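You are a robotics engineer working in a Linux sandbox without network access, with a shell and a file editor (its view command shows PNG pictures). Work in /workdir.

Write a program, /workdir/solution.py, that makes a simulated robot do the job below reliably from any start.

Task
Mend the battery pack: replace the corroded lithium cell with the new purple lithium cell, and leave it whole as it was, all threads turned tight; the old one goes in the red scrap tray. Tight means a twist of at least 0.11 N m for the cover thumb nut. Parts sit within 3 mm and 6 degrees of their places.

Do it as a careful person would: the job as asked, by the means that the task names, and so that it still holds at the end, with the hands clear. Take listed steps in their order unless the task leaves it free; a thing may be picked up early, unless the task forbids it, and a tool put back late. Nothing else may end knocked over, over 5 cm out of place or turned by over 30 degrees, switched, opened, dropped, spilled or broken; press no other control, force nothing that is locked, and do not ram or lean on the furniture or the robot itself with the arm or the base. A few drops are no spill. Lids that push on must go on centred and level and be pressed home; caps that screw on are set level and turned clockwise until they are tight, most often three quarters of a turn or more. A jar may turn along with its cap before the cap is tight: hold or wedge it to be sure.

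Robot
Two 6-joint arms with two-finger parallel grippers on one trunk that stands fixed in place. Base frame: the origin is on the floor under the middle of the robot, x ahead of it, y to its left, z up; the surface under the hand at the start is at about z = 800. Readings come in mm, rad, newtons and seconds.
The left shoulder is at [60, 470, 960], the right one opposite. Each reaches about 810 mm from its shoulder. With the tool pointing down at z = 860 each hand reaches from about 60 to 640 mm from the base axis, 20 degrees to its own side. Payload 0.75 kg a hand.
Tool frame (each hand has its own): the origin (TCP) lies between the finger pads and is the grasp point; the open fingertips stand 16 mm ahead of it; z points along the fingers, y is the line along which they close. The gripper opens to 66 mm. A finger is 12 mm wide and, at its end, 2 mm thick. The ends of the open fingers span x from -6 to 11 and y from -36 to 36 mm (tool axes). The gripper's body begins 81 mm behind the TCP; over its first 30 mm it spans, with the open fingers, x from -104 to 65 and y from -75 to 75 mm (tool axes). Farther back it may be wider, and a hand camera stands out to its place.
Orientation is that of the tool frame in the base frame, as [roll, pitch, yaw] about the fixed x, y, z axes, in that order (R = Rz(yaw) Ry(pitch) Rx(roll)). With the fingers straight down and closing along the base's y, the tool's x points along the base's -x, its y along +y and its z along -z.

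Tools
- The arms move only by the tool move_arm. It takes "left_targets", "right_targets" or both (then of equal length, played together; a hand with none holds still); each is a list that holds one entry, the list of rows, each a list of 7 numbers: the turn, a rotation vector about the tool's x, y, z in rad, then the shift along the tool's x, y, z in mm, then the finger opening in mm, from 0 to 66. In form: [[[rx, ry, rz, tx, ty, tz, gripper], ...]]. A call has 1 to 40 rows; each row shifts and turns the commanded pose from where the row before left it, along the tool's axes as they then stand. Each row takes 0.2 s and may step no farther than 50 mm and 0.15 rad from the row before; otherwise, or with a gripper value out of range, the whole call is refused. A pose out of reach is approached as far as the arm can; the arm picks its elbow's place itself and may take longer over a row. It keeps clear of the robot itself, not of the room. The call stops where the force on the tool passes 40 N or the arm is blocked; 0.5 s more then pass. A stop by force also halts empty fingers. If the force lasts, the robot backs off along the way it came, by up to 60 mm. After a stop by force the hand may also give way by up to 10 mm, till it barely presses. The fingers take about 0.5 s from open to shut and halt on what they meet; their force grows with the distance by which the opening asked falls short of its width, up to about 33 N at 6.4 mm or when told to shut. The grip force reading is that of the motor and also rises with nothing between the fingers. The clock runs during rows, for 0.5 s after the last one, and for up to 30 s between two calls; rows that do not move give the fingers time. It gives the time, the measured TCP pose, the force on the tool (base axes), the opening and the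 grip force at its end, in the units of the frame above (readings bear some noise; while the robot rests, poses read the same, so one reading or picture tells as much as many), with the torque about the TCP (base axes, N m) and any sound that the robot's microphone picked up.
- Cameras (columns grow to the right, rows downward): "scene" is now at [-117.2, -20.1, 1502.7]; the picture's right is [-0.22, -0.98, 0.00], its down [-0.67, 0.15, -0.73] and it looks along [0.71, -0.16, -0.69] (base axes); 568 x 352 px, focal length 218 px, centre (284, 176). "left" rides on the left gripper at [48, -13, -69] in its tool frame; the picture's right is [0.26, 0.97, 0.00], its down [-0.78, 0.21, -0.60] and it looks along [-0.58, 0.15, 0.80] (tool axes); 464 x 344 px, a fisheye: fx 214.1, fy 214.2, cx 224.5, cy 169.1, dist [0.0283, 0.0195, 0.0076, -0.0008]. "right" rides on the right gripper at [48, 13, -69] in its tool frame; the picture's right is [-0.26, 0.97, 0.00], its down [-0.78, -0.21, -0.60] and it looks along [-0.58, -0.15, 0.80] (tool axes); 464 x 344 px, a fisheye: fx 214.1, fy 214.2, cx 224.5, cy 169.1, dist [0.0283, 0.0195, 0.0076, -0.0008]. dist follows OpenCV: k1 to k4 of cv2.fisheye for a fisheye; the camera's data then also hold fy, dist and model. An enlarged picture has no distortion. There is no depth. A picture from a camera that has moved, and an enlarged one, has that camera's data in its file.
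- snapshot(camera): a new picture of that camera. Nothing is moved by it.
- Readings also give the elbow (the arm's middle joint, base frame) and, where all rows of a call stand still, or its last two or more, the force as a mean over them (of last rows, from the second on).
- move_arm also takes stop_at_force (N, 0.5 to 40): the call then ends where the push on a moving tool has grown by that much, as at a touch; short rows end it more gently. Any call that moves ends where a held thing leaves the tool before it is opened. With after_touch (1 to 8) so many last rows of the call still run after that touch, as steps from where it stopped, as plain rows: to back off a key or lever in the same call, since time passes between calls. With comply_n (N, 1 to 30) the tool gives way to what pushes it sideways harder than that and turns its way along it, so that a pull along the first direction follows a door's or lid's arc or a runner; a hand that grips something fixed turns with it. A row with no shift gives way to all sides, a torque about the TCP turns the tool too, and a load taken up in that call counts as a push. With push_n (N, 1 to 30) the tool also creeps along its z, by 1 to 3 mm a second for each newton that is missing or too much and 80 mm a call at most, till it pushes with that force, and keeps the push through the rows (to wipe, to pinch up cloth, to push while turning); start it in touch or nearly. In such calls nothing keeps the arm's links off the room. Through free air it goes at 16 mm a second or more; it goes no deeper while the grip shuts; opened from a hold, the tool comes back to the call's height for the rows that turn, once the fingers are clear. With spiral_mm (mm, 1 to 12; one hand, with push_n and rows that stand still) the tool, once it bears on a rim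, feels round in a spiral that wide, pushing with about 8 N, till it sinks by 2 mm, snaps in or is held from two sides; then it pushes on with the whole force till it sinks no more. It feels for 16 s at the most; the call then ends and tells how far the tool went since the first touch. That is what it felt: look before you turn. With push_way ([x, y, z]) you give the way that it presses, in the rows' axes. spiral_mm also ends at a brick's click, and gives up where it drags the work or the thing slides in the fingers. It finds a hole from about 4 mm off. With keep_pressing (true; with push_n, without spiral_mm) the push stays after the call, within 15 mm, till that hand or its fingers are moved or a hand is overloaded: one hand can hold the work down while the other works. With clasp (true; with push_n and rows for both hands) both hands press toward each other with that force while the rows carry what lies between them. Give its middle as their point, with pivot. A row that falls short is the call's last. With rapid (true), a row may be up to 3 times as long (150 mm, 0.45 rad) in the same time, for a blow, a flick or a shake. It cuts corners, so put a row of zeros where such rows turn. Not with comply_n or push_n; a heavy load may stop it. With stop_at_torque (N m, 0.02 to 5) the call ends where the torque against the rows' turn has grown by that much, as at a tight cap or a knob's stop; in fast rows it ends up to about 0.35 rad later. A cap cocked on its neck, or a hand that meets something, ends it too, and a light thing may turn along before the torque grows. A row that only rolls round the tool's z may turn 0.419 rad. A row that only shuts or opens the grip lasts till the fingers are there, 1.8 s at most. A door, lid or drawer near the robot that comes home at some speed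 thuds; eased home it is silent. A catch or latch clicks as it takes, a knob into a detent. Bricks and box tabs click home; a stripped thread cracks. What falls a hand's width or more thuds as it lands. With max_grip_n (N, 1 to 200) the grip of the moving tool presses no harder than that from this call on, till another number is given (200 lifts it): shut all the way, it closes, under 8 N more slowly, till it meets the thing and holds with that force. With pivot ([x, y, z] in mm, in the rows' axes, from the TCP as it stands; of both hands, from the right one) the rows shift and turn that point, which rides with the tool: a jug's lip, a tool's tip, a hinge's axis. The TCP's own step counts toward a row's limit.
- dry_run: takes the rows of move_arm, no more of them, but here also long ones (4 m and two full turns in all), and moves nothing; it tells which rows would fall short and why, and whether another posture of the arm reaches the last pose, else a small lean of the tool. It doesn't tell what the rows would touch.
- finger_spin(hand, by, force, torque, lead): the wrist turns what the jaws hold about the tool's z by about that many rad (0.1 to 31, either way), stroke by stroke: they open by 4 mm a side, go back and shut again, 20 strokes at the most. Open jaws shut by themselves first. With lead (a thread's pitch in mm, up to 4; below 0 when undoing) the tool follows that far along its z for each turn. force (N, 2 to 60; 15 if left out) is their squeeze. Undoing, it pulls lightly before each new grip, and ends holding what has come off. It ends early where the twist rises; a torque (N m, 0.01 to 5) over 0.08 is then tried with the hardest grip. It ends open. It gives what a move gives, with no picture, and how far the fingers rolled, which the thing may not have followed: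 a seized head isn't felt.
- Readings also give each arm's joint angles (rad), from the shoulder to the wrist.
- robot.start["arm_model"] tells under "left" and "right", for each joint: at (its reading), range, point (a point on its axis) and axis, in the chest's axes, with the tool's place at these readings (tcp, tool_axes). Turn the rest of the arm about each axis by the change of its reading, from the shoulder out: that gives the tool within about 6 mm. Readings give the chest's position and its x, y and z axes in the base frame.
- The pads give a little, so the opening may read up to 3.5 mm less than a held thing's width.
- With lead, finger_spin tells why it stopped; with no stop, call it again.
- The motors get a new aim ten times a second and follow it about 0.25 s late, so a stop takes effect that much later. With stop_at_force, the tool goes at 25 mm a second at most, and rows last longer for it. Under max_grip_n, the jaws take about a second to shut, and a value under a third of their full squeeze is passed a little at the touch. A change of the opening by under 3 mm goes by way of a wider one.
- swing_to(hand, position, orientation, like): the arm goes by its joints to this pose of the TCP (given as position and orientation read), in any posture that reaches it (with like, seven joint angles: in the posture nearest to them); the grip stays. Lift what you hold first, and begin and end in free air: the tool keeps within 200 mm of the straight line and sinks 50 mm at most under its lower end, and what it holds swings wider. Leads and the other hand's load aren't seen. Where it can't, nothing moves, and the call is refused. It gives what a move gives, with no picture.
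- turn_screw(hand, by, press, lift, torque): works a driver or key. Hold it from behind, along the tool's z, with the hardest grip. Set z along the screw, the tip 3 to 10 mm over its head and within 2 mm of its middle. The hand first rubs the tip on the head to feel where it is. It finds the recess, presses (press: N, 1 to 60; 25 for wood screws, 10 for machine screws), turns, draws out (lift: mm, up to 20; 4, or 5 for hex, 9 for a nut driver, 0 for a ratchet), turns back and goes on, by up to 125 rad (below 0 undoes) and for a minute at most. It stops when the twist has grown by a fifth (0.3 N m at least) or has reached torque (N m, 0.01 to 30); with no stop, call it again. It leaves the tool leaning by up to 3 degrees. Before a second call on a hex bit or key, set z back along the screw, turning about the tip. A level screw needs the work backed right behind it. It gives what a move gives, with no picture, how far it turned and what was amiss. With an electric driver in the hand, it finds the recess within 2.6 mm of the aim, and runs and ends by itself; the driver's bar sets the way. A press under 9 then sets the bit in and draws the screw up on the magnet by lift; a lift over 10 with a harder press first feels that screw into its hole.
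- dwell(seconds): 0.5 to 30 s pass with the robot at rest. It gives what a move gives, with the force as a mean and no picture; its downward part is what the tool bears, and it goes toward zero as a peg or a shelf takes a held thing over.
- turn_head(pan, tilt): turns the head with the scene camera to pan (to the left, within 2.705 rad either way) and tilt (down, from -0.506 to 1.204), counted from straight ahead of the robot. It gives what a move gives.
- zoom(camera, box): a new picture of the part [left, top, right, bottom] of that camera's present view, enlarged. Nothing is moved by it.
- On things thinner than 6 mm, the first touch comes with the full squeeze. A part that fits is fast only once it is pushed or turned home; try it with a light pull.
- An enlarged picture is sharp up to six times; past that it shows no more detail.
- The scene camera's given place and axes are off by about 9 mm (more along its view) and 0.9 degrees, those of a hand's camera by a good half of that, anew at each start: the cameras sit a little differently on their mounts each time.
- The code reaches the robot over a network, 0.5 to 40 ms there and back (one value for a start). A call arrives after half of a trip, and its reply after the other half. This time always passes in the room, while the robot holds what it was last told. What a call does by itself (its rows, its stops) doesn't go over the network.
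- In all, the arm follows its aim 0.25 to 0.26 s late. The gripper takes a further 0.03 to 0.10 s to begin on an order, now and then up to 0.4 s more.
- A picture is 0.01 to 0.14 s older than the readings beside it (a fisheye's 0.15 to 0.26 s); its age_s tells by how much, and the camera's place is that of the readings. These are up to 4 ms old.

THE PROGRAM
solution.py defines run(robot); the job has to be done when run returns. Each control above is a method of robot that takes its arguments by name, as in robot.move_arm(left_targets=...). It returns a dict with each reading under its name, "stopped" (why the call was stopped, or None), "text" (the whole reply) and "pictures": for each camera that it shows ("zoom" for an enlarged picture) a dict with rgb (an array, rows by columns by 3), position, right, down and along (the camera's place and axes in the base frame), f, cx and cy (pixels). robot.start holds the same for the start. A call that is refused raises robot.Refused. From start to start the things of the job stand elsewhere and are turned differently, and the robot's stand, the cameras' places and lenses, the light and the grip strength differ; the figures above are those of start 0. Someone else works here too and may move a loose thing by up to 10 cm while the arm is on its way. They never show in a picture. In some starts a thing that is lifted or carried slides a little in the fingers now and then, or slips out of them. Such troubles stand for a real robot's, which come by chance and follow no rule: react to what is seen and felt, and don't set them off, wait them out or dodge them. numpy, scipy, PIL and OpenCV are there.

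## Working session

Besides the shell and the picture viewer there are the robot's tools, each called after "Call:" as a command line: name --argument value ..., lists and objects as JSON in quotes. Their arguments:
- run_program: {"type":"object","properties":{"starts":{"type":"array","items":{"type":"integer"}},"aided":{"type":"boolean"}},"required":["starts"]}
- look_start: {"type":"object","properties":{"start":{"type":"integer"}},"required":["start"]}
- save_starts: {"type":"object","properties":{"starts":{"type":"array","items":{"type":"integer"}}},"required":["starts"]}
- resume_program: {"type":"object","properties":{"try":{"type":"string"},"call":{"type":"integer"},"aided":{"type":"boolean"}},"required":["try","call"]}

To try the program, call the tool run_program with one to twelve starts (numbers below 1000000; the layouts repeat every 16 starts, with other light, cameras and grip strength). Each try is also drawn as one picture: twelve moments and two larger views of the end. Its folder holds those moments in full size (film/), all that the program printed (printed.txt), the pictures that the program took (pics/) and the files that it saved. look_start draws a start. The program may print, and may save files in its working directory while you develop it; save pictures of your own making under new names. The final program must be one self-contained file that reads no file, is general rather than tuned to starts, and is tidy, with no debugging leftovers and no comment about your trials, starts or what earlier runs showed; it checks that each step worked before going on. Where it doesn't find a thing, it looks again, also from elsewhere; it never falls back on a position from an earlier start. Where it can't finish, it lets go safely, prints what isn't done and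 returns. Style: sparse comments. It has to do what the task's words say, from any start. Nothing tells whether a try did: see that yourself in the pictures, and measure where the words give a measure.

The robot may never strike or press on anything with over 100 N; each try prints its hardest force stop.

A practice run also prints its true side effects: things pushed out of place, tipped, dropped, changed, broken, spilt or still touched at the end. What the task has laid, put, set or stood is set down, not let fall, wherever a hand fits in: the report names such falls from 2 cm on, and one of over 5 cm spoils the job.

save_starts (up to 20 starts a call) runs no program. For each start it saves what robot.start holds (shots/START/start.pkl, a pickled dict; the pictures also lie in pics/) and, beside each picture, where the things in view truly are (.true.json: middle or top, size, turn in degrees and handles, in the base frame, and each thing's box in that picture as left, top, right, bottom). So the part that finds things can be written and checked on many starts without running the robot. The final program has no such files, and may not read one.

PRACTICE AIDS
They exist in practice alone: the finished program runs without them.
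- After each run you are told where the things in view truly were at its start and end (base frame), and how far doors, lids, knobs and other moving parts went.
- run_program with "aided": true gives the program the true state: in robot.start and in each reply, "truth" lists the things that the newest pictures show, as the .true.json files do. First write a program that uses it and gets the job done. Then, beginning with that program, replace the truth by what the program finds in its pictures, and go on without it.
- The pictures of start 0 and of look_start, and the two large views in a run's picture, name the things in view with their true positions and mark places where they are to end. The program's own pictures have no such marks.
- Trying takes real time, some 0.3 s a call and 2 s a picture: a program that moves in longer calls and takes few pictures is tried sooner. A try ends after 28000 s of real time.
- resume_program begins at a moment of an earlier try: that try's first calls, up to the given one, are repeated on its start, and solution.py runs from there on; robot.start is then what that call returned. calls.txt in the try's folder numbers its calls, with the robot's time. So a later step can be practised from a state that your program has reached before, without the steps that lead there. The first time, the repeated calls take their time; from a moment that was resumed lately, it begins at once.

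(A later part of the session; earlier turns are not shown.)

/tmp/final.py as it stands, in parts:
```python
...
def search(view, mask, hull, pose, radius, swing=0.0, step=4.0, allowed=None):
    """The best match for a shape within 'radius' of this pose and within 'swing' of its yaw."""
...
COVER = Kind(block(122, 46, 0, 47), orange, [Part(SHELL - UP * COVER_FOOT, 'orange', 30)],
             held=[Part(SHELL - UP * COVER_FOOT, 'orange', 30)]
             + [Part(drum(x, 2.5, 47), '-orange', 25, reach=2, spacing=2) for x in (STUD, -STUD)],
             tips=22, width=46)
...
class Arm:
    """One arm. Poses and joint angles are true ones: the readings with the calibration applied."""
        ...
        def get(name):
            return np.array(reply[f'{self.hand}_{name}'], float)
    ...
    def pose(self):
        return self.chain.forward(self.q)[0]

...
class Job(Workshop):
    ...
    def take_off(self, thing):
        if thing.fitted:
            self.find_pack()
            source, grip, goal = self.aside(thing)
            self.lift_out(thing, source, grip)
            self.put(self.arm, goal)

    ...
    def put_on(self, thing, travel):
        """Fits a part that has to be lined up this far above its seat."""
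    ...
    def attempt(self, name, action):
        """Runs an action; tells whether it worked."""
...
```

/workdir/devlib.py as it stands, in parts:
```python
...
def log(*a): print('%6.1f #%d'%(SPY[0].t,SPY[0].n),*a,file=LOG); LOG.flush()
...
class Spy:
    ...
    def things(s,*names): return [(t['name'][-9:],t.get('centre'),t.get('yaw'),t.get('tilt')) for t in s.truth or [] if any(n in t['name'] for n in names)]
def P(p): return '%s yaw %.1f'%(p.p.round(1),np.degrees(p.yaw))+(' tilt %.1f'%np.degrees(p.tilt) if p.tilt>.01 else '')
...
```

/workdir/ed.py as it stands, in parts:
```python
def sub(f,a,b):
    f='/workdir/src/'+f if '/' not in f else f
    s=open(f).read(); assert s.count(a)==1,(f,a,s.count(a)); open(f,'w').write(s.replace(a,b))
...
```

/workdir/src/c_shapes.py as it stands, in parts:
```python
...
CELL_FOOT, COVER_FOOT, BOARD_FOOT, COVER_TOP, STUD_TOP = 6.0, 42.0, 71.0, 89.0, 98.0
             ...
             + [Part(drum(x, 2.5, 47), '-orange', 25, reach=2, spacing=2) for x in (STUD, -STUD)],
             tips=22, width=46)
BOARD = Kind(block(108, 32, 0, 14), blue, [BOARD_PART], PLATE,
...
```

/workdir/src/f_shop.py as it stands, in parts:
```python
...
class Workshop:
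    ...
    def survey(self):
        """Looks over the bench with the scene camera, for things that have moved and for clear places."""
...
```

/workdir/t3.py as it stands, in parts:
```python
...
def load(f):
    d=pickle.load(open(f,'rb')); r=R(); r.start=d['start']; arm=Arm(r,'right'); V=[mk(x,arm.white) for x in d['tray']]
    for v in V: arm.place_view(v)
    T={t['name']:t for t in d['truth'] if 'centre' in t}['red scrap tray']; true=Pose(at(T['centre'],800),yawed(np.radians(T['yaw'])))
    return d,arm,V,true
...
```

```bash
cd /workdir && cat off.py build.sh ed.py mm.py; cat dev.py | head -120; cat x_drop.py
```

```text
# offline helpers: load a run's checkpoint and its pictures
import os,sys,glob,json,pickle,time
_cwd=os.getcwd(); os.chdir('/tmp')
exec(''.join(open(f).read() for f in sorted(glob.glob('/workdir/src/[a-g]_*.py')))+open('/workdir/devlib.py').read())
os.chdir(_cwd)
class _S: t=0; n=0
SPY[0]=_S()
def state(run,k):
    job=Up(open('/workdir/runs/%s/%s.pkl'%(run,k if isinstance(k,str) else 'state%d'%k),'rb')).load()[0]
    for a in job.arms: a.__dict__.setdefault('failures',0)
    return job
def pic(run,sk):
    ref=cv2.imread(glob.glob('/workdir/runs/%s/%s*.jpg'%(run,sk))[0],0).astype(float); best=(-1,None)
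    for f in glob.glob('/workdir/runs/%s/pics/*.png'%run):
        im=cv2.imread(f,0)
        if im.shape==ref.shape: best=max(best,(np.corrcoef(im.ravel()[::7],ref.ravel()[::7])[0,1],f))
    d=json.load(open(best[1][:-4]+'.json')); d['rgb']=cv2.imread(best[1])[:,:,::-1].copy(); return d
def inhand(arm,d,opening):
    v=View(d,arm.white); v.tool=Pose(); v.eye=arm.mount; v.opening=opening
    v.hidden=v.shadow([finger(s,opening,70) for s in (1,-1)],4); return v
def draw(view,bodies,traces=()):
    im=np.clip(view.rgb,0,255).astype(np.uint8).copy()
    im[view.hidden>0]=im[view.hidden>0]//2+np.array([0,0,60],np.uint8)
    for corners in bodies:
        for p in outline(view,view.eye,corners)[1]: cv2.circle(im,tuple(np.round(p).astype(int)),0,(0,255,255),-1)
    for t in traces:
        for p in t.found: cv2.circle(im,tuple(np.round(p).astype(int)),1,(255,255,0),-1)
    return im[:,:,::-1]

def pics(run):
    out=[]
    for f in sorted(glob.glob('/workdir/runs/%s/pics/*.json'%run)):
        if 'true' in f: continue
        d=json.load(open(f)); d['file']=f[:-5]+'.png'; out.append(d)
    return out
def loadpic(d):
    d=dict(d); d['rgb']=cv2.imread(d['file'])[:,:,::-1].copy(); return d
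class Rec: pass
def fits(run,caller=None,name=None):
    P_=pics(run); keys=np.array([[*d['position'],d['f'],d['cx']] for d in P_])
    with open('/workdir/runs/%s/fits.pkl'%run,'rb') as f:
        while True:
            try: n,c,vs,pl,pose,spread,reaches,res,share=pickle.load(f)
            except EOFError: return
            if caller and c not in caller or name and pl not in name: continue
            r=Rec(); r.n,r.caller,r.name,r.parts,r.pose,r.spread,r.reaches,r.result,r.share=n,c,pl,eval(pl),Pose(*pose),spread,reaches,Pose(*res),share
            r.views=[]
            for key,white,p,R,hid,op,tool in vs:
                d=np.abs(keys-key[:5]).sum(1); c=[loadpic(P_[i]) for i in np.where(d<d.min()+.3)[0]]
                v=View(min(c,key=lambda p:abs(int(p['rgb'].astype(np.int64).sum())-key[5])) if len(key)>5 else c[-1],white); v.eye=Pose(p,R); v.hidden=cv2.imdecode(hid,0); v.opening=op
                if tool: v.tool=Pose(*tool)
                r.views.append(v)
            yield r
# usage: build.sh [extra.py] ; dev build
cd /workdir; cat src/[a-g]_*.py devlib.py $1 > solution.py; python3 -m py_compile solution.py
def sub(f,a,b):
    f='/workdir/src/'+f if '/' not in f else f
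    s=open(f).read(); assert s.count(a)==1,(f,a,s.count(a)); open(f,'w').write(s.replace(a,b))
def between(f,a,b,new):
    f='/workdir/src/'+f
    s=open(f).read(); assert s.count(a)==1,(a,s.count(a)); i=s.index(a); j=s.index(b,i); open(f,'w').write(s[:i]+new+s[j:])
import sys,cv2,numpy as np
# usage: mm.py out ncols height files...
out,n,H=sys.argv[1],int(sys.argv[2]),int(sys.argv[3]); fs=sys.argv[4:]
ims=[]
for f in fs:
    im=cv2.imread(f); s=H/im.shape[0]; im=cv2.resize(im,None,fx=s,fy=s,interpolation=cv2.INTER_AREA if s<1 else cv2.INTER_CUBIC)[:H]
    cv2.putText(im,f.split('/')[-1][:-4],(3,14),0,0.5,(0,255,255),1); ims.append(im)
rows=[np.hstack(ims[i:i+n]) for i in range(0,len(ims),n)]
W=max(r.shape[1] for r in rows)
cv2.imwrite(out,np.vstack([np.pad(r,((0,0),(0,W-r.shape[1]),(0,0))) for r in rows]))
import numpy as np, cv2, json, pickle
from scipy.spatial.transform import Rotation as Rot
np.set_printoptions(precision=2, suppress=True, linewidth=200)
def load(path):
    d=json.load(open(path+'.json')); d={k:(np.array(v) if isinstance(v,list) else v) for k,v in d.items()}
    d['rgb']=cv2.imread(path+'.png')[:,:,::-1].copy(); return d
def proj(p,X):
    X=np.atleast_2d(X); R=np.array([p['right'],p['down'],p['along']]); c=(X-p['position'])@R.T
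    if p.get('model')=='fisheye':
        r=np.hypot(c[:,0],c[:,1]); th=np.arctan2(r,c[:,2]); k=p['dist']; td=th*(1+k[0]*th**2+k[1]*th**4+k[2]*th**6+k[3]*th**8)
        return np.c_[p['cx']+p['f']*td*c[:,0]/r, p['cy']+p['fy']*td*c[:,1]/r]
    return np.c_[p['cx']+p['f']*c[:,0]/c[:,2], p['cy']+p['f']*c[:,1]/c[:,2]]
def boxpts(c,yaw,L,W,z):
    R=Rot.from_euler('z',yaw,degrees=True).as_matrix()
    cs=np.array([[L,W,0],[-L,W,0],[-L,-W,0],[L,-W,0],[L,W,0]])/2
    P=np.vstack([np.linspace(cs[i],cs[i+1],20) for i in range(4)])
    return P@R.T+[c[0],c[1],z]
def circ(c,r,z,n=40):
    a=np.linspace(0,2*np.pi,n); return np.c_[c[0]+r*np.cos(a),c[1]+r*np.sin(a),np.full(n,z)]
def draw(im,uv,col=(0,255,0),s=1):
    cv2.polylines(im,[np.round(uv*16*s).astype(np.int32)],False,col,1,cv2.LINE_AA,4)
# dev: emulate slips
DROPS={}
_go=Arm.go
def go(s,line,**o):
    t=s.load
    if t is not None and getattr(s,'travelling',False) and len(line):
        key='%s/%d'%(t.name.split()[-1] if t.kind is not CELL else 'new',STEP[0])
        if key in DROPS and (DROPS[key][0]==0 or gap(line[-1][0].p,s.pose.p)>30):
            share,tilt=DROPS.pop(key)
            k=int(len(line)*share)
            if k: _go(s,line[:k],**o)
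            mv=lambda rows:s.robot.move_arm(**{s.hand+'_targets':[rows]})
            w=min(66,t.kind.width+9)
            n=int(abs(tilt)/.14)+1
            if tilt: mv([[0,0,0,0,0,-8,0]]+[[0,tilt/n,0,0,0,0,0]]*n)
            log('DROP',key,share,tilt,P(s.pose*t.grip))
            mv([[0,0,0,0,0,0,w]]*3+[[0,0,0,0,0,-25,w]]*int(t.kind.size[2]>40))
            mv([[0,-tilt/n,0,0,0,0,w]]*n)
            r=mv([[0,0,0,0,0,0,0]]); r['stopped']='left the tool'
            s.take(r); log('NOT DROPPED'); return _go(s,line[k:],**o)
    return _go(s,line,**o)
Arm.go=go
_travel=Workshop.travel
def travel(s,arm,*a,**k):
    arm.travelling=True
    try: return _travel(s,arm,*a,**k)
    finally: arm.travelling=False
Workshop.travel=travel
STEP=[0]
_cp=checkpoint
def checkpoint(job,k): STEP[0]=k; _cp(job,k)
_rec=Job.recover
def recover(s):
    for a in s.arms: a.last_fit=None
    with open('trouble%d.pkl'%SPY[0].n,'wb') as f: Pk(f,2).dump((s,SPY[0].n))
    try: _rec(s)
    finally: log('TRUTH',SPY[0].things('case','lithium','contact','cover'))
Job.recover=recover
LAYOUT={0:(356,79),2:(417,147),4:(419,-77),8:(369,48),9:(318,51),11:(300,198),12:(322,161)}
def main(job,k):
    key=min(LAYOUT,key=lambda l:gap(LAYOUT[l],SPY[0].things('case')[0][1])) if not RESUME else None
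    DROPS.update(PLANS[key]); log('PLAN',key,DROPS)
    job.do(k)
```

```bash
cd /workdir && cat devlib.py; ls runs/044_start69/k03[4-9]* ; sed -n 345,362p runs/044_start69/calls.txt | cut -c1-260; python3 mm.py /tmp/m.png 3 330 runs/044_start69/k0345* runs/044_start69/k0349* runs/044_start69/k0361* runs/044_start69/k0393*
```

```text
# ---- dev
import pickle, time, os, traceback
np.set_printoptions(precision=2, suppress=True, linewidth=200)
LOG=open('log.txt','w'); SPY=[None]; N=[0]
def log(*a): print('%6.1f #%d'%(SPY[0].t,SPY[0].n),*a,file=LOG); LOG.flush()
def sketch(view,name,bodies,traces=()):
    im=np.clip(view.rgb,0,255).astype(np.uint8).copy()
    for corners in bodies:
        for p in outline(view,view.eye,corners)[1]: cv2.circle(im,tuple(np.round(np.clip(p,-999,999)).astype(int)),0,(0,255,255),-1)
    N[0]+=1; cv2.imwrite('k%04d_%03d_%s.jpg'%(SPY[0].n,N[0],name),im[:,:,::-1])
class Spy:
    def __init__(s,r): s._r=r; s.truth=r.start.get('truth'); s.last=r.start; s.t=r.start.get('t',0); s.n=0; s.start=r.start; s.Refused=r.Refused; SPY[0]=s
    def __getattr__(s,n):
        f=getattr(s._r,n)
        def g(**k):
            s.n+=1
            try: r=f(**k)
            except s.Refused as e: log('      REFUSED',n,e); raise
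            s.truth=r.get('truth') or s.truth; s.last=r; s.t=r.get('t',s.t)
            if 'pictures' not in r or not r['pictures']:
                ex=[l for l in r['text'].split('\n') if not l.startswith(('left_','right_','t:','chest','head','stops so far')) and l.strip() and 'joints allow' not in l]
                if ex or r['stopped']: log('      NOTE',n,r['stopped'],str(ex)[:300])
            return r
        return g
    def things(s,*names): return [(t['name'][-9:],t.get('centre'),t.get('yaw'),t.get('tilt')) for t in s.truth or [] if any(n in t['name'] for n in names)]
def P(p): return '%s yaw %.1f'%(p.p.round(1),np.degrees(p.yaw))+(' tilt %.1f'%np.degrees(p.tilt) if p.tilt>.01 else '')
KINDS=dict(PACK=PACK,COVERED=COVERED,BOARDED=BOARDED,BARE=BARE,COVER=COVER,BOARD=BOARD,NUT=NUT,CELL=CELL,OLD_CELL=OLD_CELL,TRAY=TRAY)
CLASSES={c.__name__:c for c in (Pose,Chain,View,Thing,Arm,Bench,Job)}
def _new(name): return CLASSES[name].__new__(CLASSES[name])
class Pk(pickle.Pickler):
    def persistent_id(s,o):
        if isinstance(o,Spy): return 'robot'
        if isinstance(o,Kind): return [k for k in KINDS if KINDS[k] is o][0]
        if isinstance(o,type) and o.__name__ in CLASSES and CLASSES[o.__name__] is o: return 'class '+o.__name__
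class Up(pickle.Unpickler):
    def persistent_load(s,p): return SPY[0] if p=='robot' else CLASSES[p[6:]] if p.startswith('class ') else KINDS[p]
def checkpoint(job,k):
    log('CHECKPOINT',k,'call',SPY[0].n,'cpu %.0f'%time.process_time(),SPY[0].things('case','lithium','contact','cover'))
    for a in job.arms:
        a.last_fit=None; a.wide.rgb=a.wide.rgb[...,:1].astype(np.uint8); a.wide.smooth=a.wide.hsv=None
    with open('state%d.pkl'%k,'wb') as f: Pk(f,2).dump((job,SPY[0].n))
_vinit=View.__init__
def _vi(s,picture,white=None):
    s.white=white_of(picture) if white is None else white
    s.key=(*np.round(picture['position'],1),round(picture['f'],1),round(picture['cx'],1),int(np.asarray(picture['rgb'],np.int64).sum())); _vinit(s,picture,s.white)
View.__init__=_vi
_fit=fit
def partlist(parts):
    for k,K in KINDS.items():
        if parts is K.parts: return k+'.parts'
        if parts is K.held: return k+'.held'
        if parts is K.lying: return k+'.lying'
        if parts is K.perched: return k+'.perched'
    return '[STUD_PART]'
def fit(views,parts,pose,spread,*reaches,**kw):
    r=_fit(views,parts,pose,spread,*reaches,**kw)
    if getattr(SPY[0],'n',0):
        vs=[(v.key,v.white,v.eye.p,v.eye.R,cv2.imencode('.png',v.hidden)[1],getattr(v,'opening',None),(v.tool.p,v.tool.R) if hasattr(v,'tool') else None) for v in views]
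        with open('fits.pkl','ab') as f: pickle.dump((SPY[0].n,[s.name for s in traceback.extract_stack()[:-1] if s.name[0]!='<' and s.name not in ('refit','match_up')][-1],vs,partlist(parts),(pose.p,pose.R),list(spread),reaches,(r[0].p,r[0].R),r[1]),f)
    return r
RESUME=None
def run(robot):
    robot=Spy(robot)
    try:
        if RESUME:
            job,robot.n=Up(open('/workdir/runs/%s/%s.pkl'%(RESUME[0],RESUME[2] if RESUME[2:] else 'state%d'%RESUME[1]),'rb')).load()
            for a in job.arms: a.__dict__.setdefault("failures",0)
            if RESUME[2:]: job.attempt('resumed',job.recover)
            main(job,RESUME[1])
        else: main(Job(robot),0)
    except Exception: log(traceback.format_exc()); raise
    log('END',robot.things('case','lithium','contact','cover'))
def main(job,k): job.do(k)
runs/044_start69/k0345_033_sight.jpg
runs/044_start69/k0345_034_sight.jpg
runs/044_start69/k0349_035_confirm.jpg
runs/044_start69/k0361_036_survey.jpg
runs/044_start69/k0368_037_sight.jpg
runs/044_start69/k0368_038_sight.jpg
runs/044_start69/k0383_039_sight.jpg
runs/044_start69/k0383_040_sight.jpg
runs/044_start69/k0386_041_survey.jpg
runs/044_start69/k0393_042_sight.jpg
runs/044_start69/k0393_043_sight.jpg
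345 396.0 s zoom
346 399.4 s move_arm
347 400.1 s move_arm
348 400.9 s move_arm
349 400.9 s zoom
350 402.5 s move_arm
351 403.3 s swing_to
352 404.1 s swing_to
353 404.8 s move_arm
354 406.2 s move_arm
355 409.4 s move_arm
356 410.1 s move_arm
357 413.1 s move_arm
358 413.8 s swing_to
359 414.5 s move_arm
360 416.7 s move_arm
361 416.7 s zoom
362 419.0 s move_arm
```

View /tmp/m.png

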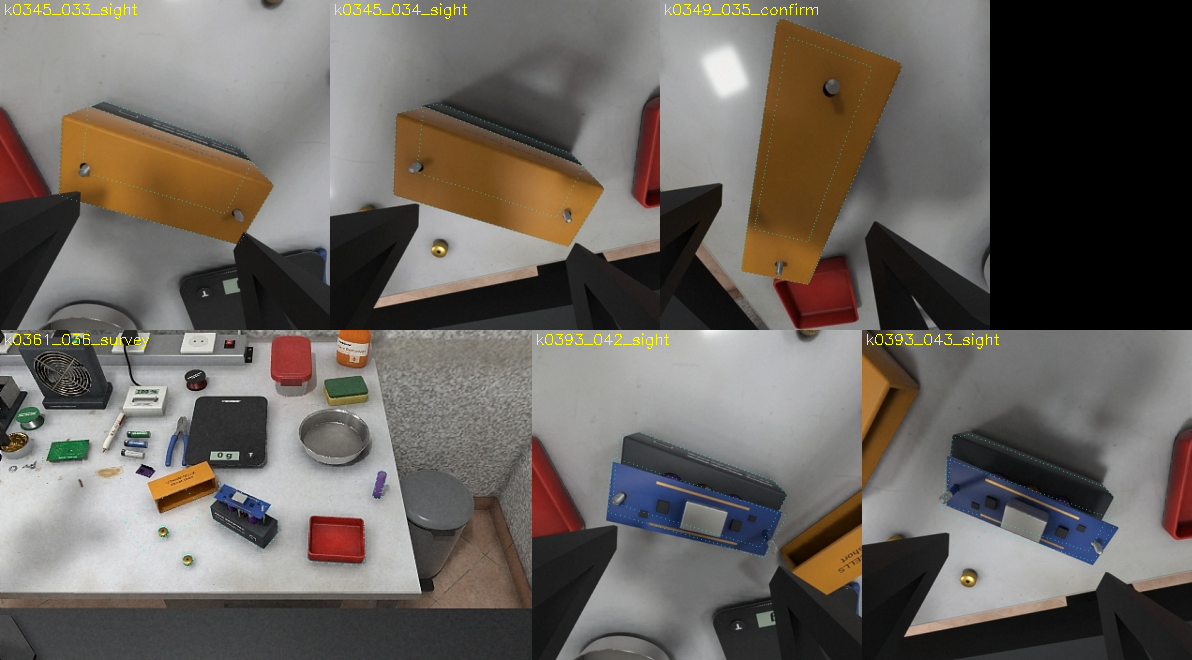

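```bash
cd /workdir && cat > solution.py <<'E'
import cv2, numpy as np
def run(robot):
    s=robot.start
    print({k:s[k] for k in ('left_position','left_opening','left_grip_force','left_ft_force','left_orientation')})
    for t in s.get('truth') or []: print(t['name'],t.get('centre'),t.get('tilt'),t.get('yaw'))
    r=robot.snapshot(camera='left'); cv2.imwrite('a_left.png',r['pictures']['left']['rgb'][:,:,::-1])
    for t in r.get('truth') or []: print(t['name'],t.get('centre'),t.get('tilt'),t.get('yaw'))
    r=robot.zoom(camera='scene',box=[200,110,320,220]); cv2.imwrite('a_scene.png',r['pictures']['zoom']['rgb'][:,:,::-1])
    for t in r.get('truth') or []: print(t['name'],t.get('centre'),t.get('tilt'),t.get('yaw'))
E
grep -n -B3 -A6 "left the" runs/037_start53/log.txt | cut -c1-220 | head -40
```

```text
8-  37.2 #37 calibrated left [406.5  32.3 800. ] yaw 56.6 [ 0.12  0.06 -0.5   0.99 -0.35  2.57] [-1.28  0.8   4.83] [ 56.3  460.31 959.07] share 0.87
9-  45.5 #44    shows the pack 0.85 [3. 0. 0.]
10-  45.5 #44    shows the pack 0.75 [0. 0. 0.]
11:  45.5 #44 sight left the pack [406.3  32.5 799.6] yaw 56.6 share [0.88 0.87 0.88] moved [-0.22  0.24 -0.44]
12-  51.1 #49 confirm the pack 0.98 [0.12 0.17 0.28]
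13-  55.9 #54 grasp the pack miss [0.26 0.07 0.53] q [ 0.89  0.81  0.93 -0.    1.41 -1.26] lean 0.00
14-  62.3 #61 regard the pack share 0.75 [3.35 0.02 1.84] [-0.09  1.13 -0.01] grip [ 5.53 -0.02 69.54]
15-  64.5 #63 put the pack [356.  64. 800.] yaw 56.6 height 0.7
16-  93.2 #95 calibrated left [355.6  64.7 800. ] yaw 56.1 [-0.05  0.03 -0.37  1.09 -0.38  2.34] [-0.02 -0.14  0.15] [ 58.96 462.8  959.79] share 0.88
17-  93.2 #95 CHECKPOINT 1 call 95 cpu 8 []
--
22-  99.2 #98 survey the pack [355.6  64.7 800. ] yaw 56.1 the scrap tray [ 315.2 -104.3  802.7] yaw 86.5 the new cell [ 433.6 -196.4  799.8] yaw -1.1
23- 107.4 #105    shows the pack 0.74 [0. 0. 0.]
24- 107.4 #105    shows the pack 0.75 [0. 0. 0.]
25: 107.4 #105 sight left the pack [355.7  64.9 799.9] yaw 56.1 share [0.89 0.89 0.89] moved [ 0.15  0.22 -0.08]
26- 110.8 #109    watch share 0.99 [-0.07 -0.21  0.03] 0.1
27- 112.5 #111    centre [-0.38 -0.12  0.72]
28- 118.6 #115    undo [382.22 104.29 909.73] 16.8 -0.03 [-3.4  4.5 15.3]
29- 124.7 #120    watch share 1.00 [0.07 0.3  0.01] -0.0
30- 126.4 #122    centre [ 0.42  0.25 -0.26]
31- 132.5 #126    undo [381.83 104.4  911.25] 16.8 -0.05 [-1.4  1.3 15.8]
--
58- 247.5 #222 survey the pack [355.7  65.3 800. ] yaw 56.5 the scrap tray [ 315.2 -104.3  802.7] yaw 86.5 the new cell [ 433.6 -196.4  799.8] yaw -1.1 thumb nut 1 [279.8 159.9 800. ] yaw -44.9
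59- 255.8 #229    shows the pack 0.76 [-0.01  0.    0.  ]
60- 255.8 #229    shows the pack 0.75 [-3.  3.  0.]
61: 255.8 #229 sight left the pack [355.8  65.3 799.9] yaw 56.5 share [0.88 0.88 0.88] moved [ 0.1   0.05 -0.16]
62- 259.2 #233    watch share 1.00 [ 0.09 -0.23  0.01] 0.0
63- 260.9 #235    centre [-0.29  0.09  0.4 ]
64- 267.1 #239    undo [329.81  26.73 910.56] 16.8 -0.04 [ 0.1  0.7 16.4]
65- 273.5 #244    watch share 1.00 [-0.68  0.18  0.01] -0.5
66- 276.7 #248    centre [ 0.22 -0.31  0.13]
67- 282.8 #252    undo [329.11  27.83 911.44] 15.8 -0.01 [-0.9  0.7 15.9]
--
96- 392.2 #340 survey the pack [354.1  65.  800. ] yaw 55.6 the scrap tray [ 315.2 -104.3  802.7] yaw 86.5 the new cell [ 433.6 -196.4  799.8] yaw -1.1 thumb nut 1 [279.8 159.9 800. ] yaw -44.9 thumb nut 2 [343.1 216.3 8
97- 400.5 #347    shows the pack 0.81 [0. 0. 0.]
98- 400.5 #347    shows the pack 0.75 [-3.  0.  0.]
99: 400.5 #347 sight left the pack [353.9  65.5 800.3] yaw 55.8 share [0.88 0.88 0.87] moved [-0.25  0.47  0.34]
100- 405.6 #351 confirm the pack 0.97 [ 0.29  0.08 -0.2 ]
101- 410.2 #356 grasp the cover miss [-0.62 -0.07 -0.05] q [ 0.94  0.57  1.34 -0.    1.23 -1.23] lean 0.00
102: 419.3 #361       NOTE move_arm stopped in row 13 (left hand): the held thing left the tool; the commanded pose is now the measured one ['stopped in row 13 (left hand): the held thing left the tool; the commanded pos
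```

Call:
resume_program --try "044_start69" --call 355 --aided true

```text
start 69: the program ran to its end; ended at 409 s after 2 calls; force stops 0; side effects: pack cover is still touched; picture: runs/045_start69/film.png
truly, at the start (base frame, mm): battery case middle [410.0, 46.0, 849.0], turned -123.0 degrees; purple lithium cell middle [432.0, -180.0, 832.0], turned -22.0 degrees; orange battery cover middle [410.0, 46.0, 865.0], turned -123.0 degrees; cover thumb nut middle [435.0, 85.0, 894.0], turned -123.0 degrees; cover thumb nut middle [384.0, 6.0, 894.0], turned -123.0 degrees; red scrap tray top [320.0, -90.0, 804.0], turned 86.0 degrees; red scrap tray middle [320.0, -90.0, 812.0], turned 86.0 degrees; purple spare board middle [495.0, 295.0, 804.0], turned -113.0 degrees; steel parts dish middle [570.0, -100.0, 821.0], turned -90.0 degrees; pliers middle [581.0, 229.0, 807.0], turned 2.0 degrees; parts scale middle [610.0, 130.0, 809.0], turned -90.0 degrees; silver rechargeable cell middle [540.0, 330.0, 807.0], turned 169.0 degrees
truly, at the end (base frame, mm): battery case middle [358.0, 78.0, 849.0], turned -124.0 degrees; purple lithium cell middle [371.0, 98.0, 838.0], turned -124.0 degrees; purple lithium cell middle [432.0, -180.0, 832.0], turned -22.0 degrees; purple lithium cell middle [344.0, 59.0, 838.0], turned -124.0 degrees; blue contact board middle [357.0, 78.0, 878.0], turned -124.0 degrees; orange battery cover middle [357.0, 78.0, 927.0], turned -124.0 degrees; cover thumb nut middle [279.0, 175.0, 805.0], turned 113.0 degrees; cover thumb nut middle [340.0, 229.0, 805.0], turned 112.0 degrees; corroded lithium cell middle [358.0, 78.0, 838.0], turned -124.0 degrees; red scrap tray top [320.0, -90.0, 804.0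], turned 86.0 degrees; parts scale tare button middle [524.0, 75.0, 819.0], slid to -0.0 (shut 0.0, open 2.0); red scrap tray middle [320.0, -90.0, 812.0], turned 86.0 degrees; parts scale middle [610.0, 130.0, 809.0], turned -90.0 degrees; pliers middle [581.0, 229.0, 807.0], turned 2.0 degrees; purple spare board middle [495.0, 295.0, 804.0], turned -113.0 degrees; steel parts dish middle [570.0, -100.0, 821.0], turned -90.0 degrees
truly, parts that move: top drawer unit drawer slides from 0 (shut) to 455 (open) mm: 0 at the start, 0 to 0 on the way, 0 at the end; parts scale tare button slides from 0 (shut) to 2 (open) mm: -0 at the start, -0 to -0 on the way, -0 at the end
{'left_position': [358.0, 77.8, 938.1], 'left_opening': 44.8, 'left_grip_force': 32.8, 'left_ft_force': [1.5, -1.2, -5.1], 'left_orientation': [-3.124, -0.023, 0.922]}
battery case [358.0, 78.0, 849.0] 0 -124.0
purple lithium cell [432.0, -180.0, 832.0] 0 -22.0
orange battery cover [357.0, 78.0, 926.0] 0 -124.0
cover thumb nut [279.0, 175.0, 805.0] 0 113.0
cover thumb nut [340.0, 229.0, 805.0] 0 112.0
red scrap tray None None 86.0
red scrap tray [320.0, -90.0, 812.0] 0 86.0
parts scale [610.0, 130.0, 809.0] 0 -90.0
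pliers [581.0, 229.0, 807.0] 1 2.0
purple spare board [495.0, 295.0, 804.0] 0 -113.0
steel parts dish [570.0, -100.0, 821.0] 0 -90.0
silver rechargeable cell [540.0, 330.0, 807.0] 90 169.0
blue rechargeable cell [570.0, 330.0, 807.0] 90 174.0
green rechargeable cell [600.0, 330.0, 807.0] 90 180.0
flux pen [604.0, 387.0, 807.0] 90 -97.0
battery case [358.0, 78.0, 849.0] 0 -124.0
purple lithium cell [432.0, -180.0, 832.0] 0 -22.0
blue contact board [357.0, 78.0, 878.0] 0 -124.0
orange battery cover [357.0, 78.0, 926.0] 0 -124.0
cover thumb nut [279.0, 175.0, 805.0] 0 113.0
cover thumb nut [340.0, 229.0, 805.0] 0 112.0
red scrap tray None None 86.0
parts scale tare button [524.0, 75.0, 819.0] None None
red scrap tray [320.0, -90.0, 812.0] 0 86.0
parts scale [610.0, 130.0, 809.0] 0 -90.0
pliers [581.0, 229.0, 807.0] 1 2.0
purple spare board [495.0, 295.0, 804.0] 0 -113.0
steel parts dish [570.0, -100.0, 821.0] 0 -90.0
silver rechargeable cell [540.0, 330.0, 807.0] 90 169.0
flux pen [604.0, 387.0, 807.0] 90 -97.0
battery case [358.0, 78.0, 849.0] 0 -124.0
purple lithium cell [371.0, 98.0, 838.0] 0 -124.0
purple lithium cell [432.0, -180.0, 832.0] 0 -22.0
purple lithium cell [344.0, 59.0, 838.0] 0 -124.0
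blue contact board [357.0, 78.0, 878.0] 0 -124.0
orange battery cover [357.0, 78.0, 927.0] 0 -124.0
cover thumb nut [279.0, 175.0, 805.0] 0 113.0
cover thumb nut [340.0, 229.0, 805.0] 0 112.0
corroded lithium cell [358.0, 78.0, 838.0] 0 -124.0
red scrap tray None None 86.0
parts scale tare button [524.0, 75.0, 819.0] None None
red scrap tray [320.0, -90.0, 812.0] 0 86.0
parts scale [610.0, 130.0, 809.0] 0 -90.0
pliers [581.0, 229.0, 807.0] 1 2.0
purple spare board [495.0, 295.0, 804.0] 0 -113.0
steel parts dish [570.0, -100.0, 821.0] 0 -90.0
```

```bash
cd /workdir && ls -d runs/*_start5 runs/*_start21 runs/*_start37 runs/*_start53 runs/*_start69 2>/dev/null; for d in runs/*_start21 runs/*_start37; do echo $d; grep -E "==|TROUBLE|NOTE|regard|END" $d/log.txt | cut -c1-200 | head -50; done; grep -l "left the tool" runs/*/log.txt
```

```text
runs/018_start21
runs/031_start37
runs/037_start53
runs/038_start53
runs/039_start53
runs/044_start69
runs/045_start69
runs/018_start21
runs/031_start37
   0.0 #0 == finding the things 0
  59.4 #59 regard the pack share 0.78 [-0.09  0.16 -0.04] [ 0.2   0.06 -0.1 ] grip [ 2.22 -0.16 75.57]
  91.1 #94 == taking off thumb nut 1 0
 218.4 #193 regard thumb nut 1 share 0.54 [ 1.07  0.29 -0.05] [-0.29  0.17  0.01] grip [-1.07  0.29 18.05]
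 223.6 #198 == taking off thumb nut 2 0
 361.6 #309 regard thumb nut 2 share 0.75 [ 1.42  0.36 -0.73] [-0.53  0.62  0.02] grip [-1.42  0.36 18.73]
 366.7 #314 == taking off the cover 0
 401.1 #342 regard the cover share 1.00 [ 0.51 -0.27  0.5 ] [-0.36 -0.48 -0.29] grip [ 2.61  0.27 36.49]
 406.4 #347 == taking off the contact board 0
 436.5 #371 regard the contact board share 1.00 [-0.16 -0.02 -1.17] [ 0.07 -0.3  -0.02] grip [ 1.96  0.02 21.26]
 441.6 #376 == putting the corroded cell in the scrap tray 0
 471.6 #401 regard the corroded cell share 1.00 [-0.96 -0.05  1.84] [ 0.49 -0.21  0.01] grip [ 3.37 -0.05 59.08]
 535.5 #461 regard the corroded cell share 1.00 [-0.28  0.34  0.98] [0.29 0.28 0.03] grip [ 1.29  0.34 59.95]
 554.9 #481 == putting in the new cell 0
 587.7 #505 regard the new cell share 0.95 [ 0.02 -0.01 -0.86] [0.16 0.42 0.06] grip [ 0.35 -0.01 60.78]
 629.9 #541 regard the new cell share 0.84 [ 0.39  0.7  -0.45] [0.65 0.25 0.3 ] grip [ 1.65  0.7  61.04]
 644.7 #552 == putting back the contact board 0
 688.5 #586 regard the contact board share 1.00 [0.11 0.08 0.78] [-0.36 -0.17 -0.12] grip [ 1.78 -0.08 19.39]
 701.2 #599 == putting back the cover 0
 741.3 #631 regard the cover share 0.99 [ 0.49  0.14 -6.29] [ 0.17 -0.61  0.15] grip [ 2.73 -0.14 43.49]
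 754.2 #643 == tightening thumb nut 1 0
 792.4 #677 regard thumb nut 1 share 0.78 [0.8  0.31 0.01] [-0.01 -0.02  0.  ] grip [-1.51  0.31 18.7 ]
 994.3 #886 == tightening thumb nut 2 0
1026.4 #916 regard thumb nut 2 share 0.88 [1.65 0.35 0.01] [ 0.02 -0.02  0.  ] grip [-2.22  0.35 17.98]
1179.7 #1066 == trying thumb nut 1 again 0
1208.3 #1100 == putting the pack back in its place 0
1242.6 #1131 regard the pack share 0.95 [0.64 0.57 0.08] [ 0.21 -0.31 -0.12] grip [ 3.38 -0.57 72.52]
1253.2 #1139 END [('tery case', [407.0, 45.0, 849.0], -123.0, 0), ('hium cell', [407.0, 46.0, 838.0], -61.0, 0), ('ery cover', [408.0, 45.0, 865.0], -123.0, 0), ('thumb nut', [432.0, 85.0, 894.0], 77.
runs/029_start33/log.txt
runs/037_start53/log.txt
runs/039_start53/log.txt
runs/044_start69/log.txt
```

```bash
cd /workdir && for d in runs/0[34]*_start*; do s=${d##*start}; l=$((s%16)); n=$(grep -c "^.*regard" $d/log.txt 2>/dev/null); big=$(grep "regard" $d/log.txt 2>/dev/null | python3 -c "
import sys,re
o=[]
for l in sys.stdin:
    m=re.search(r'regard (.*) share [\d.]+ \[(.*?)\]',l); v=[float(x) for x in m.group(2).split()]
    if abs(v[2])>3.5 or abs(v[0])>3: o.append('%s:%.0f,%.0f'%(m.group(1).split()[-1],v[0],v[2]))
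print(' '.join(o))"); mv=$(grep -c "MOVED BY" $d/log.txt 2>/dev/null); echo "$l $d n=$n moved=$mv $big"; done | sort -n | awk '$3!="n=0"' | grep -v "n=[0-3] "
```

```text
0 runs/030_start32 n=13 moved=0 cell:2,-12
0 runs/033_start48 n=4 moved=0 
0 runs/044_start64 n=11 moved=0 
1 runs/030_start33 n=14 moved=0 
1 runs/037_start49 n=14 moved=0 cover:-1,-13
1 runs/044_start65 n=12 moved=0 
2 runs/030_start34 n=14 moved=0 
2 runs/044_start66 n=10 moved=0 
3 runs/031_start35 n=14 moved=0 
3 runs/037_start51 n=16 moved=0 
3 runs/040_start67 n=14 moved=0 2:4,-3
4 runs/030_start36 n=14 moved=0 
4 runs/044_start68 n=14 moved=0 cover:0,-4
5 runs/031_start37 n=14 moved=0 cover:0,-6
5 runs/045_start69 n= moved= 
6 runs/031_start38 n=15 moved=0 cover:-1,-6 pack:-9,-15
6 runs/040_start54 n=23 moved=0 1:3,-3 1:9,1 1:5,1 1:7,1 1:7,1 1:6,1 1:6,2 1:7,1 1:8,2 1:6,1 1:6,1
6 runs/041_start54 n=6 moved=0 2:-3,3
6 runs/042_start54 n=7 moved=0 
7 runs/031_start39 n=13 moved=0 
7 runs/040_start55 n=14 moved=0 cover:-1,-4
7 runs/041_start55 n=6 moved=0 
7 runs/042_start55 n=8 moved=0 1:1,-5
8 runs/032_start40 n=17 moved=0 cover:0,-6
8 runs/036_start56 n=4 moved=0 
8 runs/037_start72 n=5 moved=0 
8 runs/040_start88 n=16 moved=0 2:-0,4
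8 runs/042_start88 n=8 moved=0 
9 runs/032_start41 n=17 moved=0 cell:-3,0
9 runs/040_start57 n=12 moved=0 
10 runs/031_start42 n=14 moved=0 
10 runs/040_start58 n=14 moved=0 
10 runs/041_start58 n=7 moved=0 2:-4,4
11 runs/032_start43 n=11 moved=0 
11 runs/040_start59 n=11 moved=0 
11 runs/041_start59 n=6 moved=0 1:4,-5
12 runs/032_start44 n=12 moved=0 
12 runs/040_start60 n=12 moved=0 1:4,-1
12 runs/042_start60 n=7 moved=0 
13 runs/031_start45 n=14 moved=0 
13 runs/044_start61 n=10 moved=0 
14 runs/031_start46 n=14 moved=0 
14 runs/044_start62 n=12 moved=0 cover:1,-6
15 runs/031_start47 n=14 moved=0 
15 runs/044_start63 n=12 moved=0 cover:1,-9
```

```bash
cd /workdir && cat > /tmp/x2.py <<'E'
RESUME=('044_start69',3)
_send=Arm.send
def send(s,rows):
    if s.load and s.load.kind is COVER and s.pose.p[2]>930:
        for k,row in enumerate(rows):
            try: _send(s,[row])
            finally:
                s.robot.zoom(camera='scene',box=[190,110,320,220])
                log('row',k,np.array(row),P(s.pose),s.opening,s.force,SPY[0].things('case','contact','battery cover'))
    else: _send(s,rows)
Arm.send=send
def main(job,k):
    job.attempt('x',lambda:job.take_off(job.cover))
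E
sh build.sh /tmp/x2.py
```

```text
(no output)
```

Call:
resume_program --try "044_start69" --call 335 --aided true

```text
start 69: the program ran to its end; ended at 431 s after 64 calls; force stops 0; side effects: none; picture: runs/046_start69/film.png
truly, at the start (base frame, mm): battery case middle [410.0, 46.0, 849.0], turned -123.0 degrees; purple lithium cell middle [432.0, -180.0, 832.0], turned -22.0 degrees; orange battery cover middle [410.0, 46.0, 865.0], turned -123.0 degrees; cover thumb nut middle [435.0, 85.0, 894.0], turned -123.0 degrees; cover thumb nut middle [384.0, 6.0, 894.0], turned -123.0 degrees; red scrap tray top [320.0, -90.0, 804.0], turned 86.0 degrees; red scrap tray middle [320.0, -90.0, 812.0], turned 86.0 degrees; purple spare board middle [495.0, 295.0, 804.0], turned -113.0 degrees; steel parts dish middle [570.0, -100.0, 821.0], turned -90.0 degrees; pliers middle [581.0, 229.0, 807.0], turned 2.0 degrees; parts scale middle [610.0, 130.0, 809.0], turned -90.0 degrees; silver rechargeable cell middle [540.0, 330.0, 807.0], turned 169.0 degrees
truly, at the end (base frame, mm): battery case middle [358.0, 78.0, 849.0], turned -124.0 degrees; purple lithium cell middle [432.0, -180.0, 832.0], turned -22.0 degrees; purple lithium cell middle [344.0, 59.0, 838.0], turned -124.0 degrees; blue contact board middle [358.0, 78.0, 878.0], turned -124.0 degrees; orange battery cover middle [358.0, 308.0, 823.0], turned 0.0 degrees; cover thumb nut middle [279.0, 175.0, 805.0], turned 113.0 degrees; cover thumb nut middle [340.0, 229.0, 805.0], turned 112.0 degrees; red scrap tray top [320.0, -90.0, 804.0], turned 86.0 degrees; purple spare board middle [495.0, 295.0, 804.0], turned -113.0 degrees; silver rechargeable cell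 middle [540.0, 330.0, 807.0], turned 169.0 degrees; blue rechargeable cell middle [570.0, 330.0, 807.0], turned 174.0 degrees; pliers middle [581.0, 229.0, 807.0], turned 2.0 degrees; green rechargeable cell middle [600.0, 330.0, 807.0], turned 180.0 degrees; circuit board with a cold joint middle [550.0, 470.0, 806.0], turned -84.0 degrees; flux pen middle [604.0, 387.0, 807.0], turned -97.0 degrees; parts scale middle [610.0, 130.0, 809.0], turned -90.0 degrees
truly, parts that move: top drawer unit drawer slides from 0 (shut) to 455 (open) mm: 0 at the start, 0 to 0 on the way, 0 at the end; parts scale tare button slides from 0 (shut) to 2 (open) mm: -0 at the start, -0 to -0 on the way, -0 at the end; charger spring contact slides from 0 (shut) to 4 (open) mm: -0 at the start, -0 to -0 on the way, -0 at the end
```

```bash
cd /workdir && grep -E "row|grasp|regard|put" runs/046_start69/log.txt | cut -c1-330
```

```text
 404.4 #352 grasp the cover miss [-0.71 -0.2   0.31] q [ 0.93  0.58  1.34 -0.    1.23 -1.25] lean 0.00
 410.7 #357 row 0 [  0.01   0.     0.     0.39  -1.19 -10.14   0.  ] [356.2  79.5 950.8] yaw 55.4 tilt 179.3 44.8 [ 0.9 -1.9 -4. ] [('tery case', [358.0, 78.0, 849.0], -124.0, 0), ('act board', [358.0, 78.0, 878.0], -124.0, 0), ('ery cover', [357.0, 79.0, 938.0], -124.0, 1)]
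 411.5 #359 row 0 [-0.    0.   -0.12 13.69 -8.06  3.56  0.  ] [358.9  93.7 953.3] yaw 62.2 tilt 179.6 44.8 [ 7.3 -9.   0.4] [('tery case', [358.0, 78.0, 849.0], -124.0, 0), ('act board', [358.0, 78.0, 878.0], -124.0, 0), ('ery cover', [359.0, 93.0, 940.0], -117.0, 0)]
 412.3 #361 row 1 [ 0.   -0.   -0.12 11.49 -7.3   0.59  0.  ] [357.6 108.7 953.8] yaw 69.3 tilt 179.8 44.8 [ 6.8 -8.2  0.1] [('tery case', [358.0, 78.0, 849.0], -124.0, 0), ('act board', [358.0, 78.0, 878.0], -124.0, 0), ('ery cover', [358.0, 108.0, 940.0], -110.0, 0)]
 413.0 #363 row 2 [ 0.    0.   -0.12 13.11 -5.39  0.54  0.  ] [358.5 122.5 952.7] yaw 76.2 tilt 180.0 44.8 [ 6.1 -7.6 -0.7] [('tery case', [358.0, 78.0, 849.0], -124.0, 0), ('act board', [358.0, 78.0, 878.0], -124.0, 0), ('ery cover', [358.0, 122.0, 940.0], -104.0, 0)]
 413.8 #365 row 3 [ 0.    0.   -0.12 13.66 -3.78  0.53  0.  ] [358.2 136.  955.2] yaw 83.1 tilt 179.9 44.8 [ 6.6 -6.9 -0.4] [('tery case', [358.0, 78.0, 849.0], -124.0, 0), ('act board', [358.0, 78.0, 878.0], -124.0, 0), ('ery cover', [357.0, 136.0, 942.0], -97.0, 0)]
 414.5 #367 row 4 [ 0.    0.   -0.12 14.01 -2.09  0.52  0.  ] [358.5 149.7 954.7] yaw 90.2 tilt 179.7 44.8 [ 5.8 -7.   0. ] [('tery case', [358.0, 78.0, 849.0], -124.0, 0), ('act board', [358.0, 78.0, 878.0], -124.0, 0), ('ery cover', [357.0, 149.0, 941.0], -89.0, 0)]
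 415.3 #369 row 5 [ 0.    0.   -0.12 14.15 -0.36  0.51  0.  ] [359.1 164.2 954.7] yaw 97.5 tilt 179.9 46.4 [ 5.  -5.8  0.5] [('tery case', [358.0, 78.0, 849.0], -124.0, 0), ('act board', [357.0, 78.0, 878.0], -124.0, 0), ('ery cover', [358.0, 164.0, 917.0], -82.0, 4)]
 416.6 #371 row 6 [ 0.    0.   -0.12 14.08  1.39  0.5   0.  ] [359.5 177.9 953.8] yaw 104.4 tilt 180.0 45.2 [ 5.8 -5.1 -0.4] [('tery case', [358.0, 78.0, 849.0], -124.0, 0), ('act board', [358.0, 78.0, 878.0], -124.0, 0), ('ery cover', [358.0, 178.0, 916.0], -75.0, 4)]
 417.3 #373 row 7 [ 0.    0.   -0.13 13.8   3.13  0.49  0.  ] [358.2 191.4 951.9] yaw 111.6 tilt 179.9 45.2 [ 5.2 -5.7 -1.6] [('tery case', [358.0, 78.0, 849.0], -124.0, 0), ('act board', [358.0, 78.0, 878.0], -124.0, 0), ('ery cover', [356.0, 191.0, 914.0], -68.0, 4)]
 418.1 #375 row 8 [-0.    0.   -0.13 13.29  4.83  0.49  0.  ] [358.3 205.9 952.4] yaw 119.1 tilt 180.0 45.2 [ 5.8 -4.8 -0.1] [('tery case', [358.0, 78.0, 849.0], -124.0, 0), ('act board', [358.0, 78.0, 878.0], -124.0, 0), ('ery cover', [356.0, 206.0, 915.0], -60.0, 4)]
 418.8 #377 row 9 [-0.    0.   -0.13 12.56  6.48  0.47  0.  ] [359.8 219.4 952.7] yaw 126.2 tilt 179.9 45.2 [ 6.3 -5.8 -0.2] [('tery case', [358.0, 78.0, 849.0], -124.0, 0), ('act board', [358.0, 78.0, 878.0], -124.0, 0), ('ery cover', [357.0, 219.0, 915.0], -53.0, 5)]
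 419.6 #379 row 10 [ 0.    0.   -0.13 11.42  7.72 20.42  0.  ] [360.1 235.7 933.7] yaw 134.0 tilt 179.7 45.2 [ 6.5 -4.7 -0.5] [('tery case', [358.0, 78.0, 849.0], -124.0, 0), ('act board', [358.0, 78.0, 878.0], -124.0, 0), ('ery cover', [357.0, 235.0, 896.0], -45.0, 4)]
 420.3 #381 row 11 [ 0.    0.03 -0.13 11.81  8.66 31.58  0.  ] [359.9 251.1 911.3] yaw 141.1 tilt 179.5 45.2 [ 0.3 -0.1  3.1] [('tery case', [358.0, 78.0, 849.0], -124.0, 0), ('act board', [358.0, 78.0, 878.0], -124.0, 0), ('ery cover', [356.0, 250.0, 873.0], -38.0, 4)]
 421.1 #383 row 12 [ 0.    0.   -0.13  9.08 10.33 20.38  0.  ] [360.4 264.5 891.2] yaw 149.2 tilt 179.5 45.2 [ 1.  -0.9  2.1] [('tery case', [358.0, 78.0, 849.0], -124.0, 0), ('act board', [358.0, 78.0, 878.0], -124.0, 0), ('ery cover', [356.0, 264.0, 853.0], -30.0, 4)]
 421.8 #385 row 13 [ 0.    0.   -0.13  7.64 11.42 20.35  0.  ] [360.4 277.3 870. ] yaw 156.6 tilt 179.8 45.2 [ 0.9 -0.3  2.2] [('tery case', [358.0, 78.0, 849.0], -124.0, 0), ('act board', [358.0, 78.0, 878.0], -124.0, 0), ('ery cover', [356.0, 276.0, 832.0], -23.0, 4)]
 422.6 #387 row 14 [ 0.    0.   -0.13  6.06 12.31 20.32  0.  ] [360.1 284.5 861. ] yaw 161.6 tilt 178.8 45.2 [-1.7 -1.  27.8] [('tery case', [358.0, 78.0, 849.0], -124.0, 0), ('act board', [358.0, 78.0, 878.0], -124.0, 0), ('ery cover', [354.0, 282.0, 823.0], -18.0, 0)]
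 423.3 #389 row 15 [ 0.01 -0.03 -0.14  1.26 12.91 -8.11  0.  ] [364.  298.  861.3] yaw 171.7 tilt 177.8 45.2 [ 4.8 -4.8 10.6] [('tery case', [358.0, 78.0, 849.0], -124.0, 0), ('act board', [358.0, 78.0, 878.0], -124.0, 0), ('ery cover', [358.0, 295.0, 824.0], -8.0, 0)]
 424.2 #391 row 16 [-0.    0.   -0.14  2.4  13.95  0.32  0.  ] [364.8 312.2 861.4] yaw 179.5 tilt 177.8 45.2 [ 2.3 -2.6 10.3] [('tery case', [358.0, 78.0, 849.0], -124.0, 0), ('act board', [358.0, 78.0, 878.0], -124.0, 0), ('ery cover', [359.0, 308.0, 824.0], 0.0, 0)]
 424.9 #393 regard the cover share 0.99 [  3.55  -0.45 -23.24] [-0.44 -1.99 -0.18] grip [ 5.46  0.45 60.13]
 427.7 #396 put the cover [360. 320. 800.] yaw 180.0 z -1 F -4 15 height 1.1
```

```bash
cd /workdir && python3 - <<'E'
from ed import *
sub('c_shapes.py','tips=22, width=46','tips=7, width=46')
E
cat > /tmp/x2.py <<'E'
RESUME=('044_start69',3)
def main(job,k):
    job.attempt('x',lambda:job.take_off(job.cover))
    job.survey()
    log(SPY[0].things('case','contact','battery cover'))
    job.attempt('x',lambda:job.put_on(job.cover, STUD_TOP + 3 - COVER_TOP))
    job.survey()
E
sh build.sh /tmp/x2.py; grep -n -B8 -A8 "left the tool" runs/029_start33/log.txt | cut -c1-200
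```

```text
28- 127.0 #126 survey the pack [473.8 252.  800. ] yaw -44.3 the scrap tray [409.5 -53.7 800. ] yaw -90.7 the new cell [512.6 -31.6 800. ] yaw 0.4
29- 153.1 #155 TROUBLE finding the things the hand camera did not show what was expected
30- 153.1 #155 == finding the things 3
31- 158.0 #158    shows the pack 0.0 [0. 0. 0.]
32- 158.0 #158    seek the pack 0.12 [401.8 492.  800. ] yaw -124.3
33- 158.0 #158    shows the scrap tray 0.7 [-3.  0.  0.]
34- 158.0 #158    shows the new cell 0.73 [0. 0. 0.]
35- 158.0 #158 survey the pack [473.8 252.  800. ] yaw -44.3 the scrap tray [409.5 -53.7 800. ] yaw -90.7 the new cell [512.6 -31.6 800. ] yaw 0.4
36: 169.7 #170       NOTE move_arm stopped in row 1 (left hand): the held thing left the tool; the commanded pose is now the measured one ['stopped in row 1 (left hand): the held thing left the tool; 
37- 182.1 #187 TROUBLE finding the things the hand camera did not show what was expected
38- 182.1 #187 == finding the things 4
39- 187.0 #190    shows the pack 0.0 [0. 0. 0.]
40- 187.0 #190    seek the pack 0.59 [341.8 248.  800. ] yaw -74.3
41- 187.0 #190 PACK MOVED BY SOMEONE
42- 187.0 #190    shows the scrap tray 0.71 [-3.  0.  0.]
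43- 187.0 #190    shows the new cell 0.73 [0. 0. 0.]
44- 187.0 #190 survey the pack [343.2 249.1 800. ] yaw -75.0 the scrap tray [409.5 -53.7 800. ] yaw -90.7 the new cell [512.6 -31.6 800. ] yaw 0.4
```

Call:
resume_program --try "044_start69" --call 335 --aided true

```text
start 69: the program ran to its end; ended at 485 s after 84 calls; force stops 0; side effects: none; picture: runs/047_start69/film.png
truly, at the start (base frame, mm): battery case middle [410.0, 46.0, 849.0], turned -123.0 degrees; purple lithium cell middle [432.0, -180.0, 832.0], turned -22.0 degrees; orange battery cover middle [410.0, 46.0, 865.0], turned -123.0 degrees; cover thumb nut middle [435.0, 85.0, 894.0], turned -123.0 degrees; cover thumb nut middle [384.0, 6.0, 894.0], turned -123.0 degrees; red scrap tray top [320.0, -90.0, 804.0], turned 86.0 degrees; red scrap tray middle [320.0, -90.0, 812.0], turned 86.0 degrees; purple spare board middle [495.0, 295.0, 804.0], turned -113.0 degrees; steel parts dish middle [570.0, -100.0, 821.0], turned -90.0 degrees; pliers middle [581.0, 229.0, 807.0], turned 2.0 degrees; parts scale middle [610.0, 130.0, 809.0], turned -90.0 degrees; silver rechargeable cell middle [540.0, 330.0, 807.0], turned 169.0 degrees
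truly, at the end (base frame, mm): battery case middle [358.0, 78.0, 849.0], turned -124.0 degrees; purple lithium cell middle [432.0, -180.0, 832.0], turned -22.0 degrees; blue contact board middle [358.0, 78.0, 878.0], turned -124.0 degrees; orange battery cover middle [358.0, 77.0, 865.0], turned -124.0 degrees; cover thumb nut middle [279.0, 175.0, 805.0], turned 113.0 degrees; cover thumb nut middle [340.0, 229.0, 805.0], turned 112.0 degrees; red scrap tray top [320.0, -90.0, 804.0], turned 86.0 degrees; purple spare board middle [495.0, 295.0, 804.0], turned -113.0 degrees; wing nut middle [508.0, 535.0, 807.0], turned -50.0 degrees; silver rechargeable cell middle [540.0, 330.0, 807.0], turned 169.0 degrees; circuit board with a cold joint middle [550.0, 470.0, 806.0], turned -84.0 degrees; red scrap tray middle [320.0, -90.0, 812.0], turned 86.0 degrees; large washer middle [503.0, 575.0, 801.0], turned -10.0 degrees; blue rechargeable cell middle [570.0, 330.0, 807.0], turned 174.0 degrees; green rechargeable cell middle [600.0, 330.0, 807.0], turned 180.0 degrees; brass wool tip cleaner middle [560.0, 585.0, 814.0], turned -90.0 degrees
truly, parts that move: parts scale tare button slides from 0 (shut) to 2 (open) mm: -0 at the start, -0 to -0 on the way, -0 at the end; top drawer unit drawer slides from 0 (shut) to 455 (open) mm: 0 at the start, 0 to 0 on the way, 0 at the end
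```

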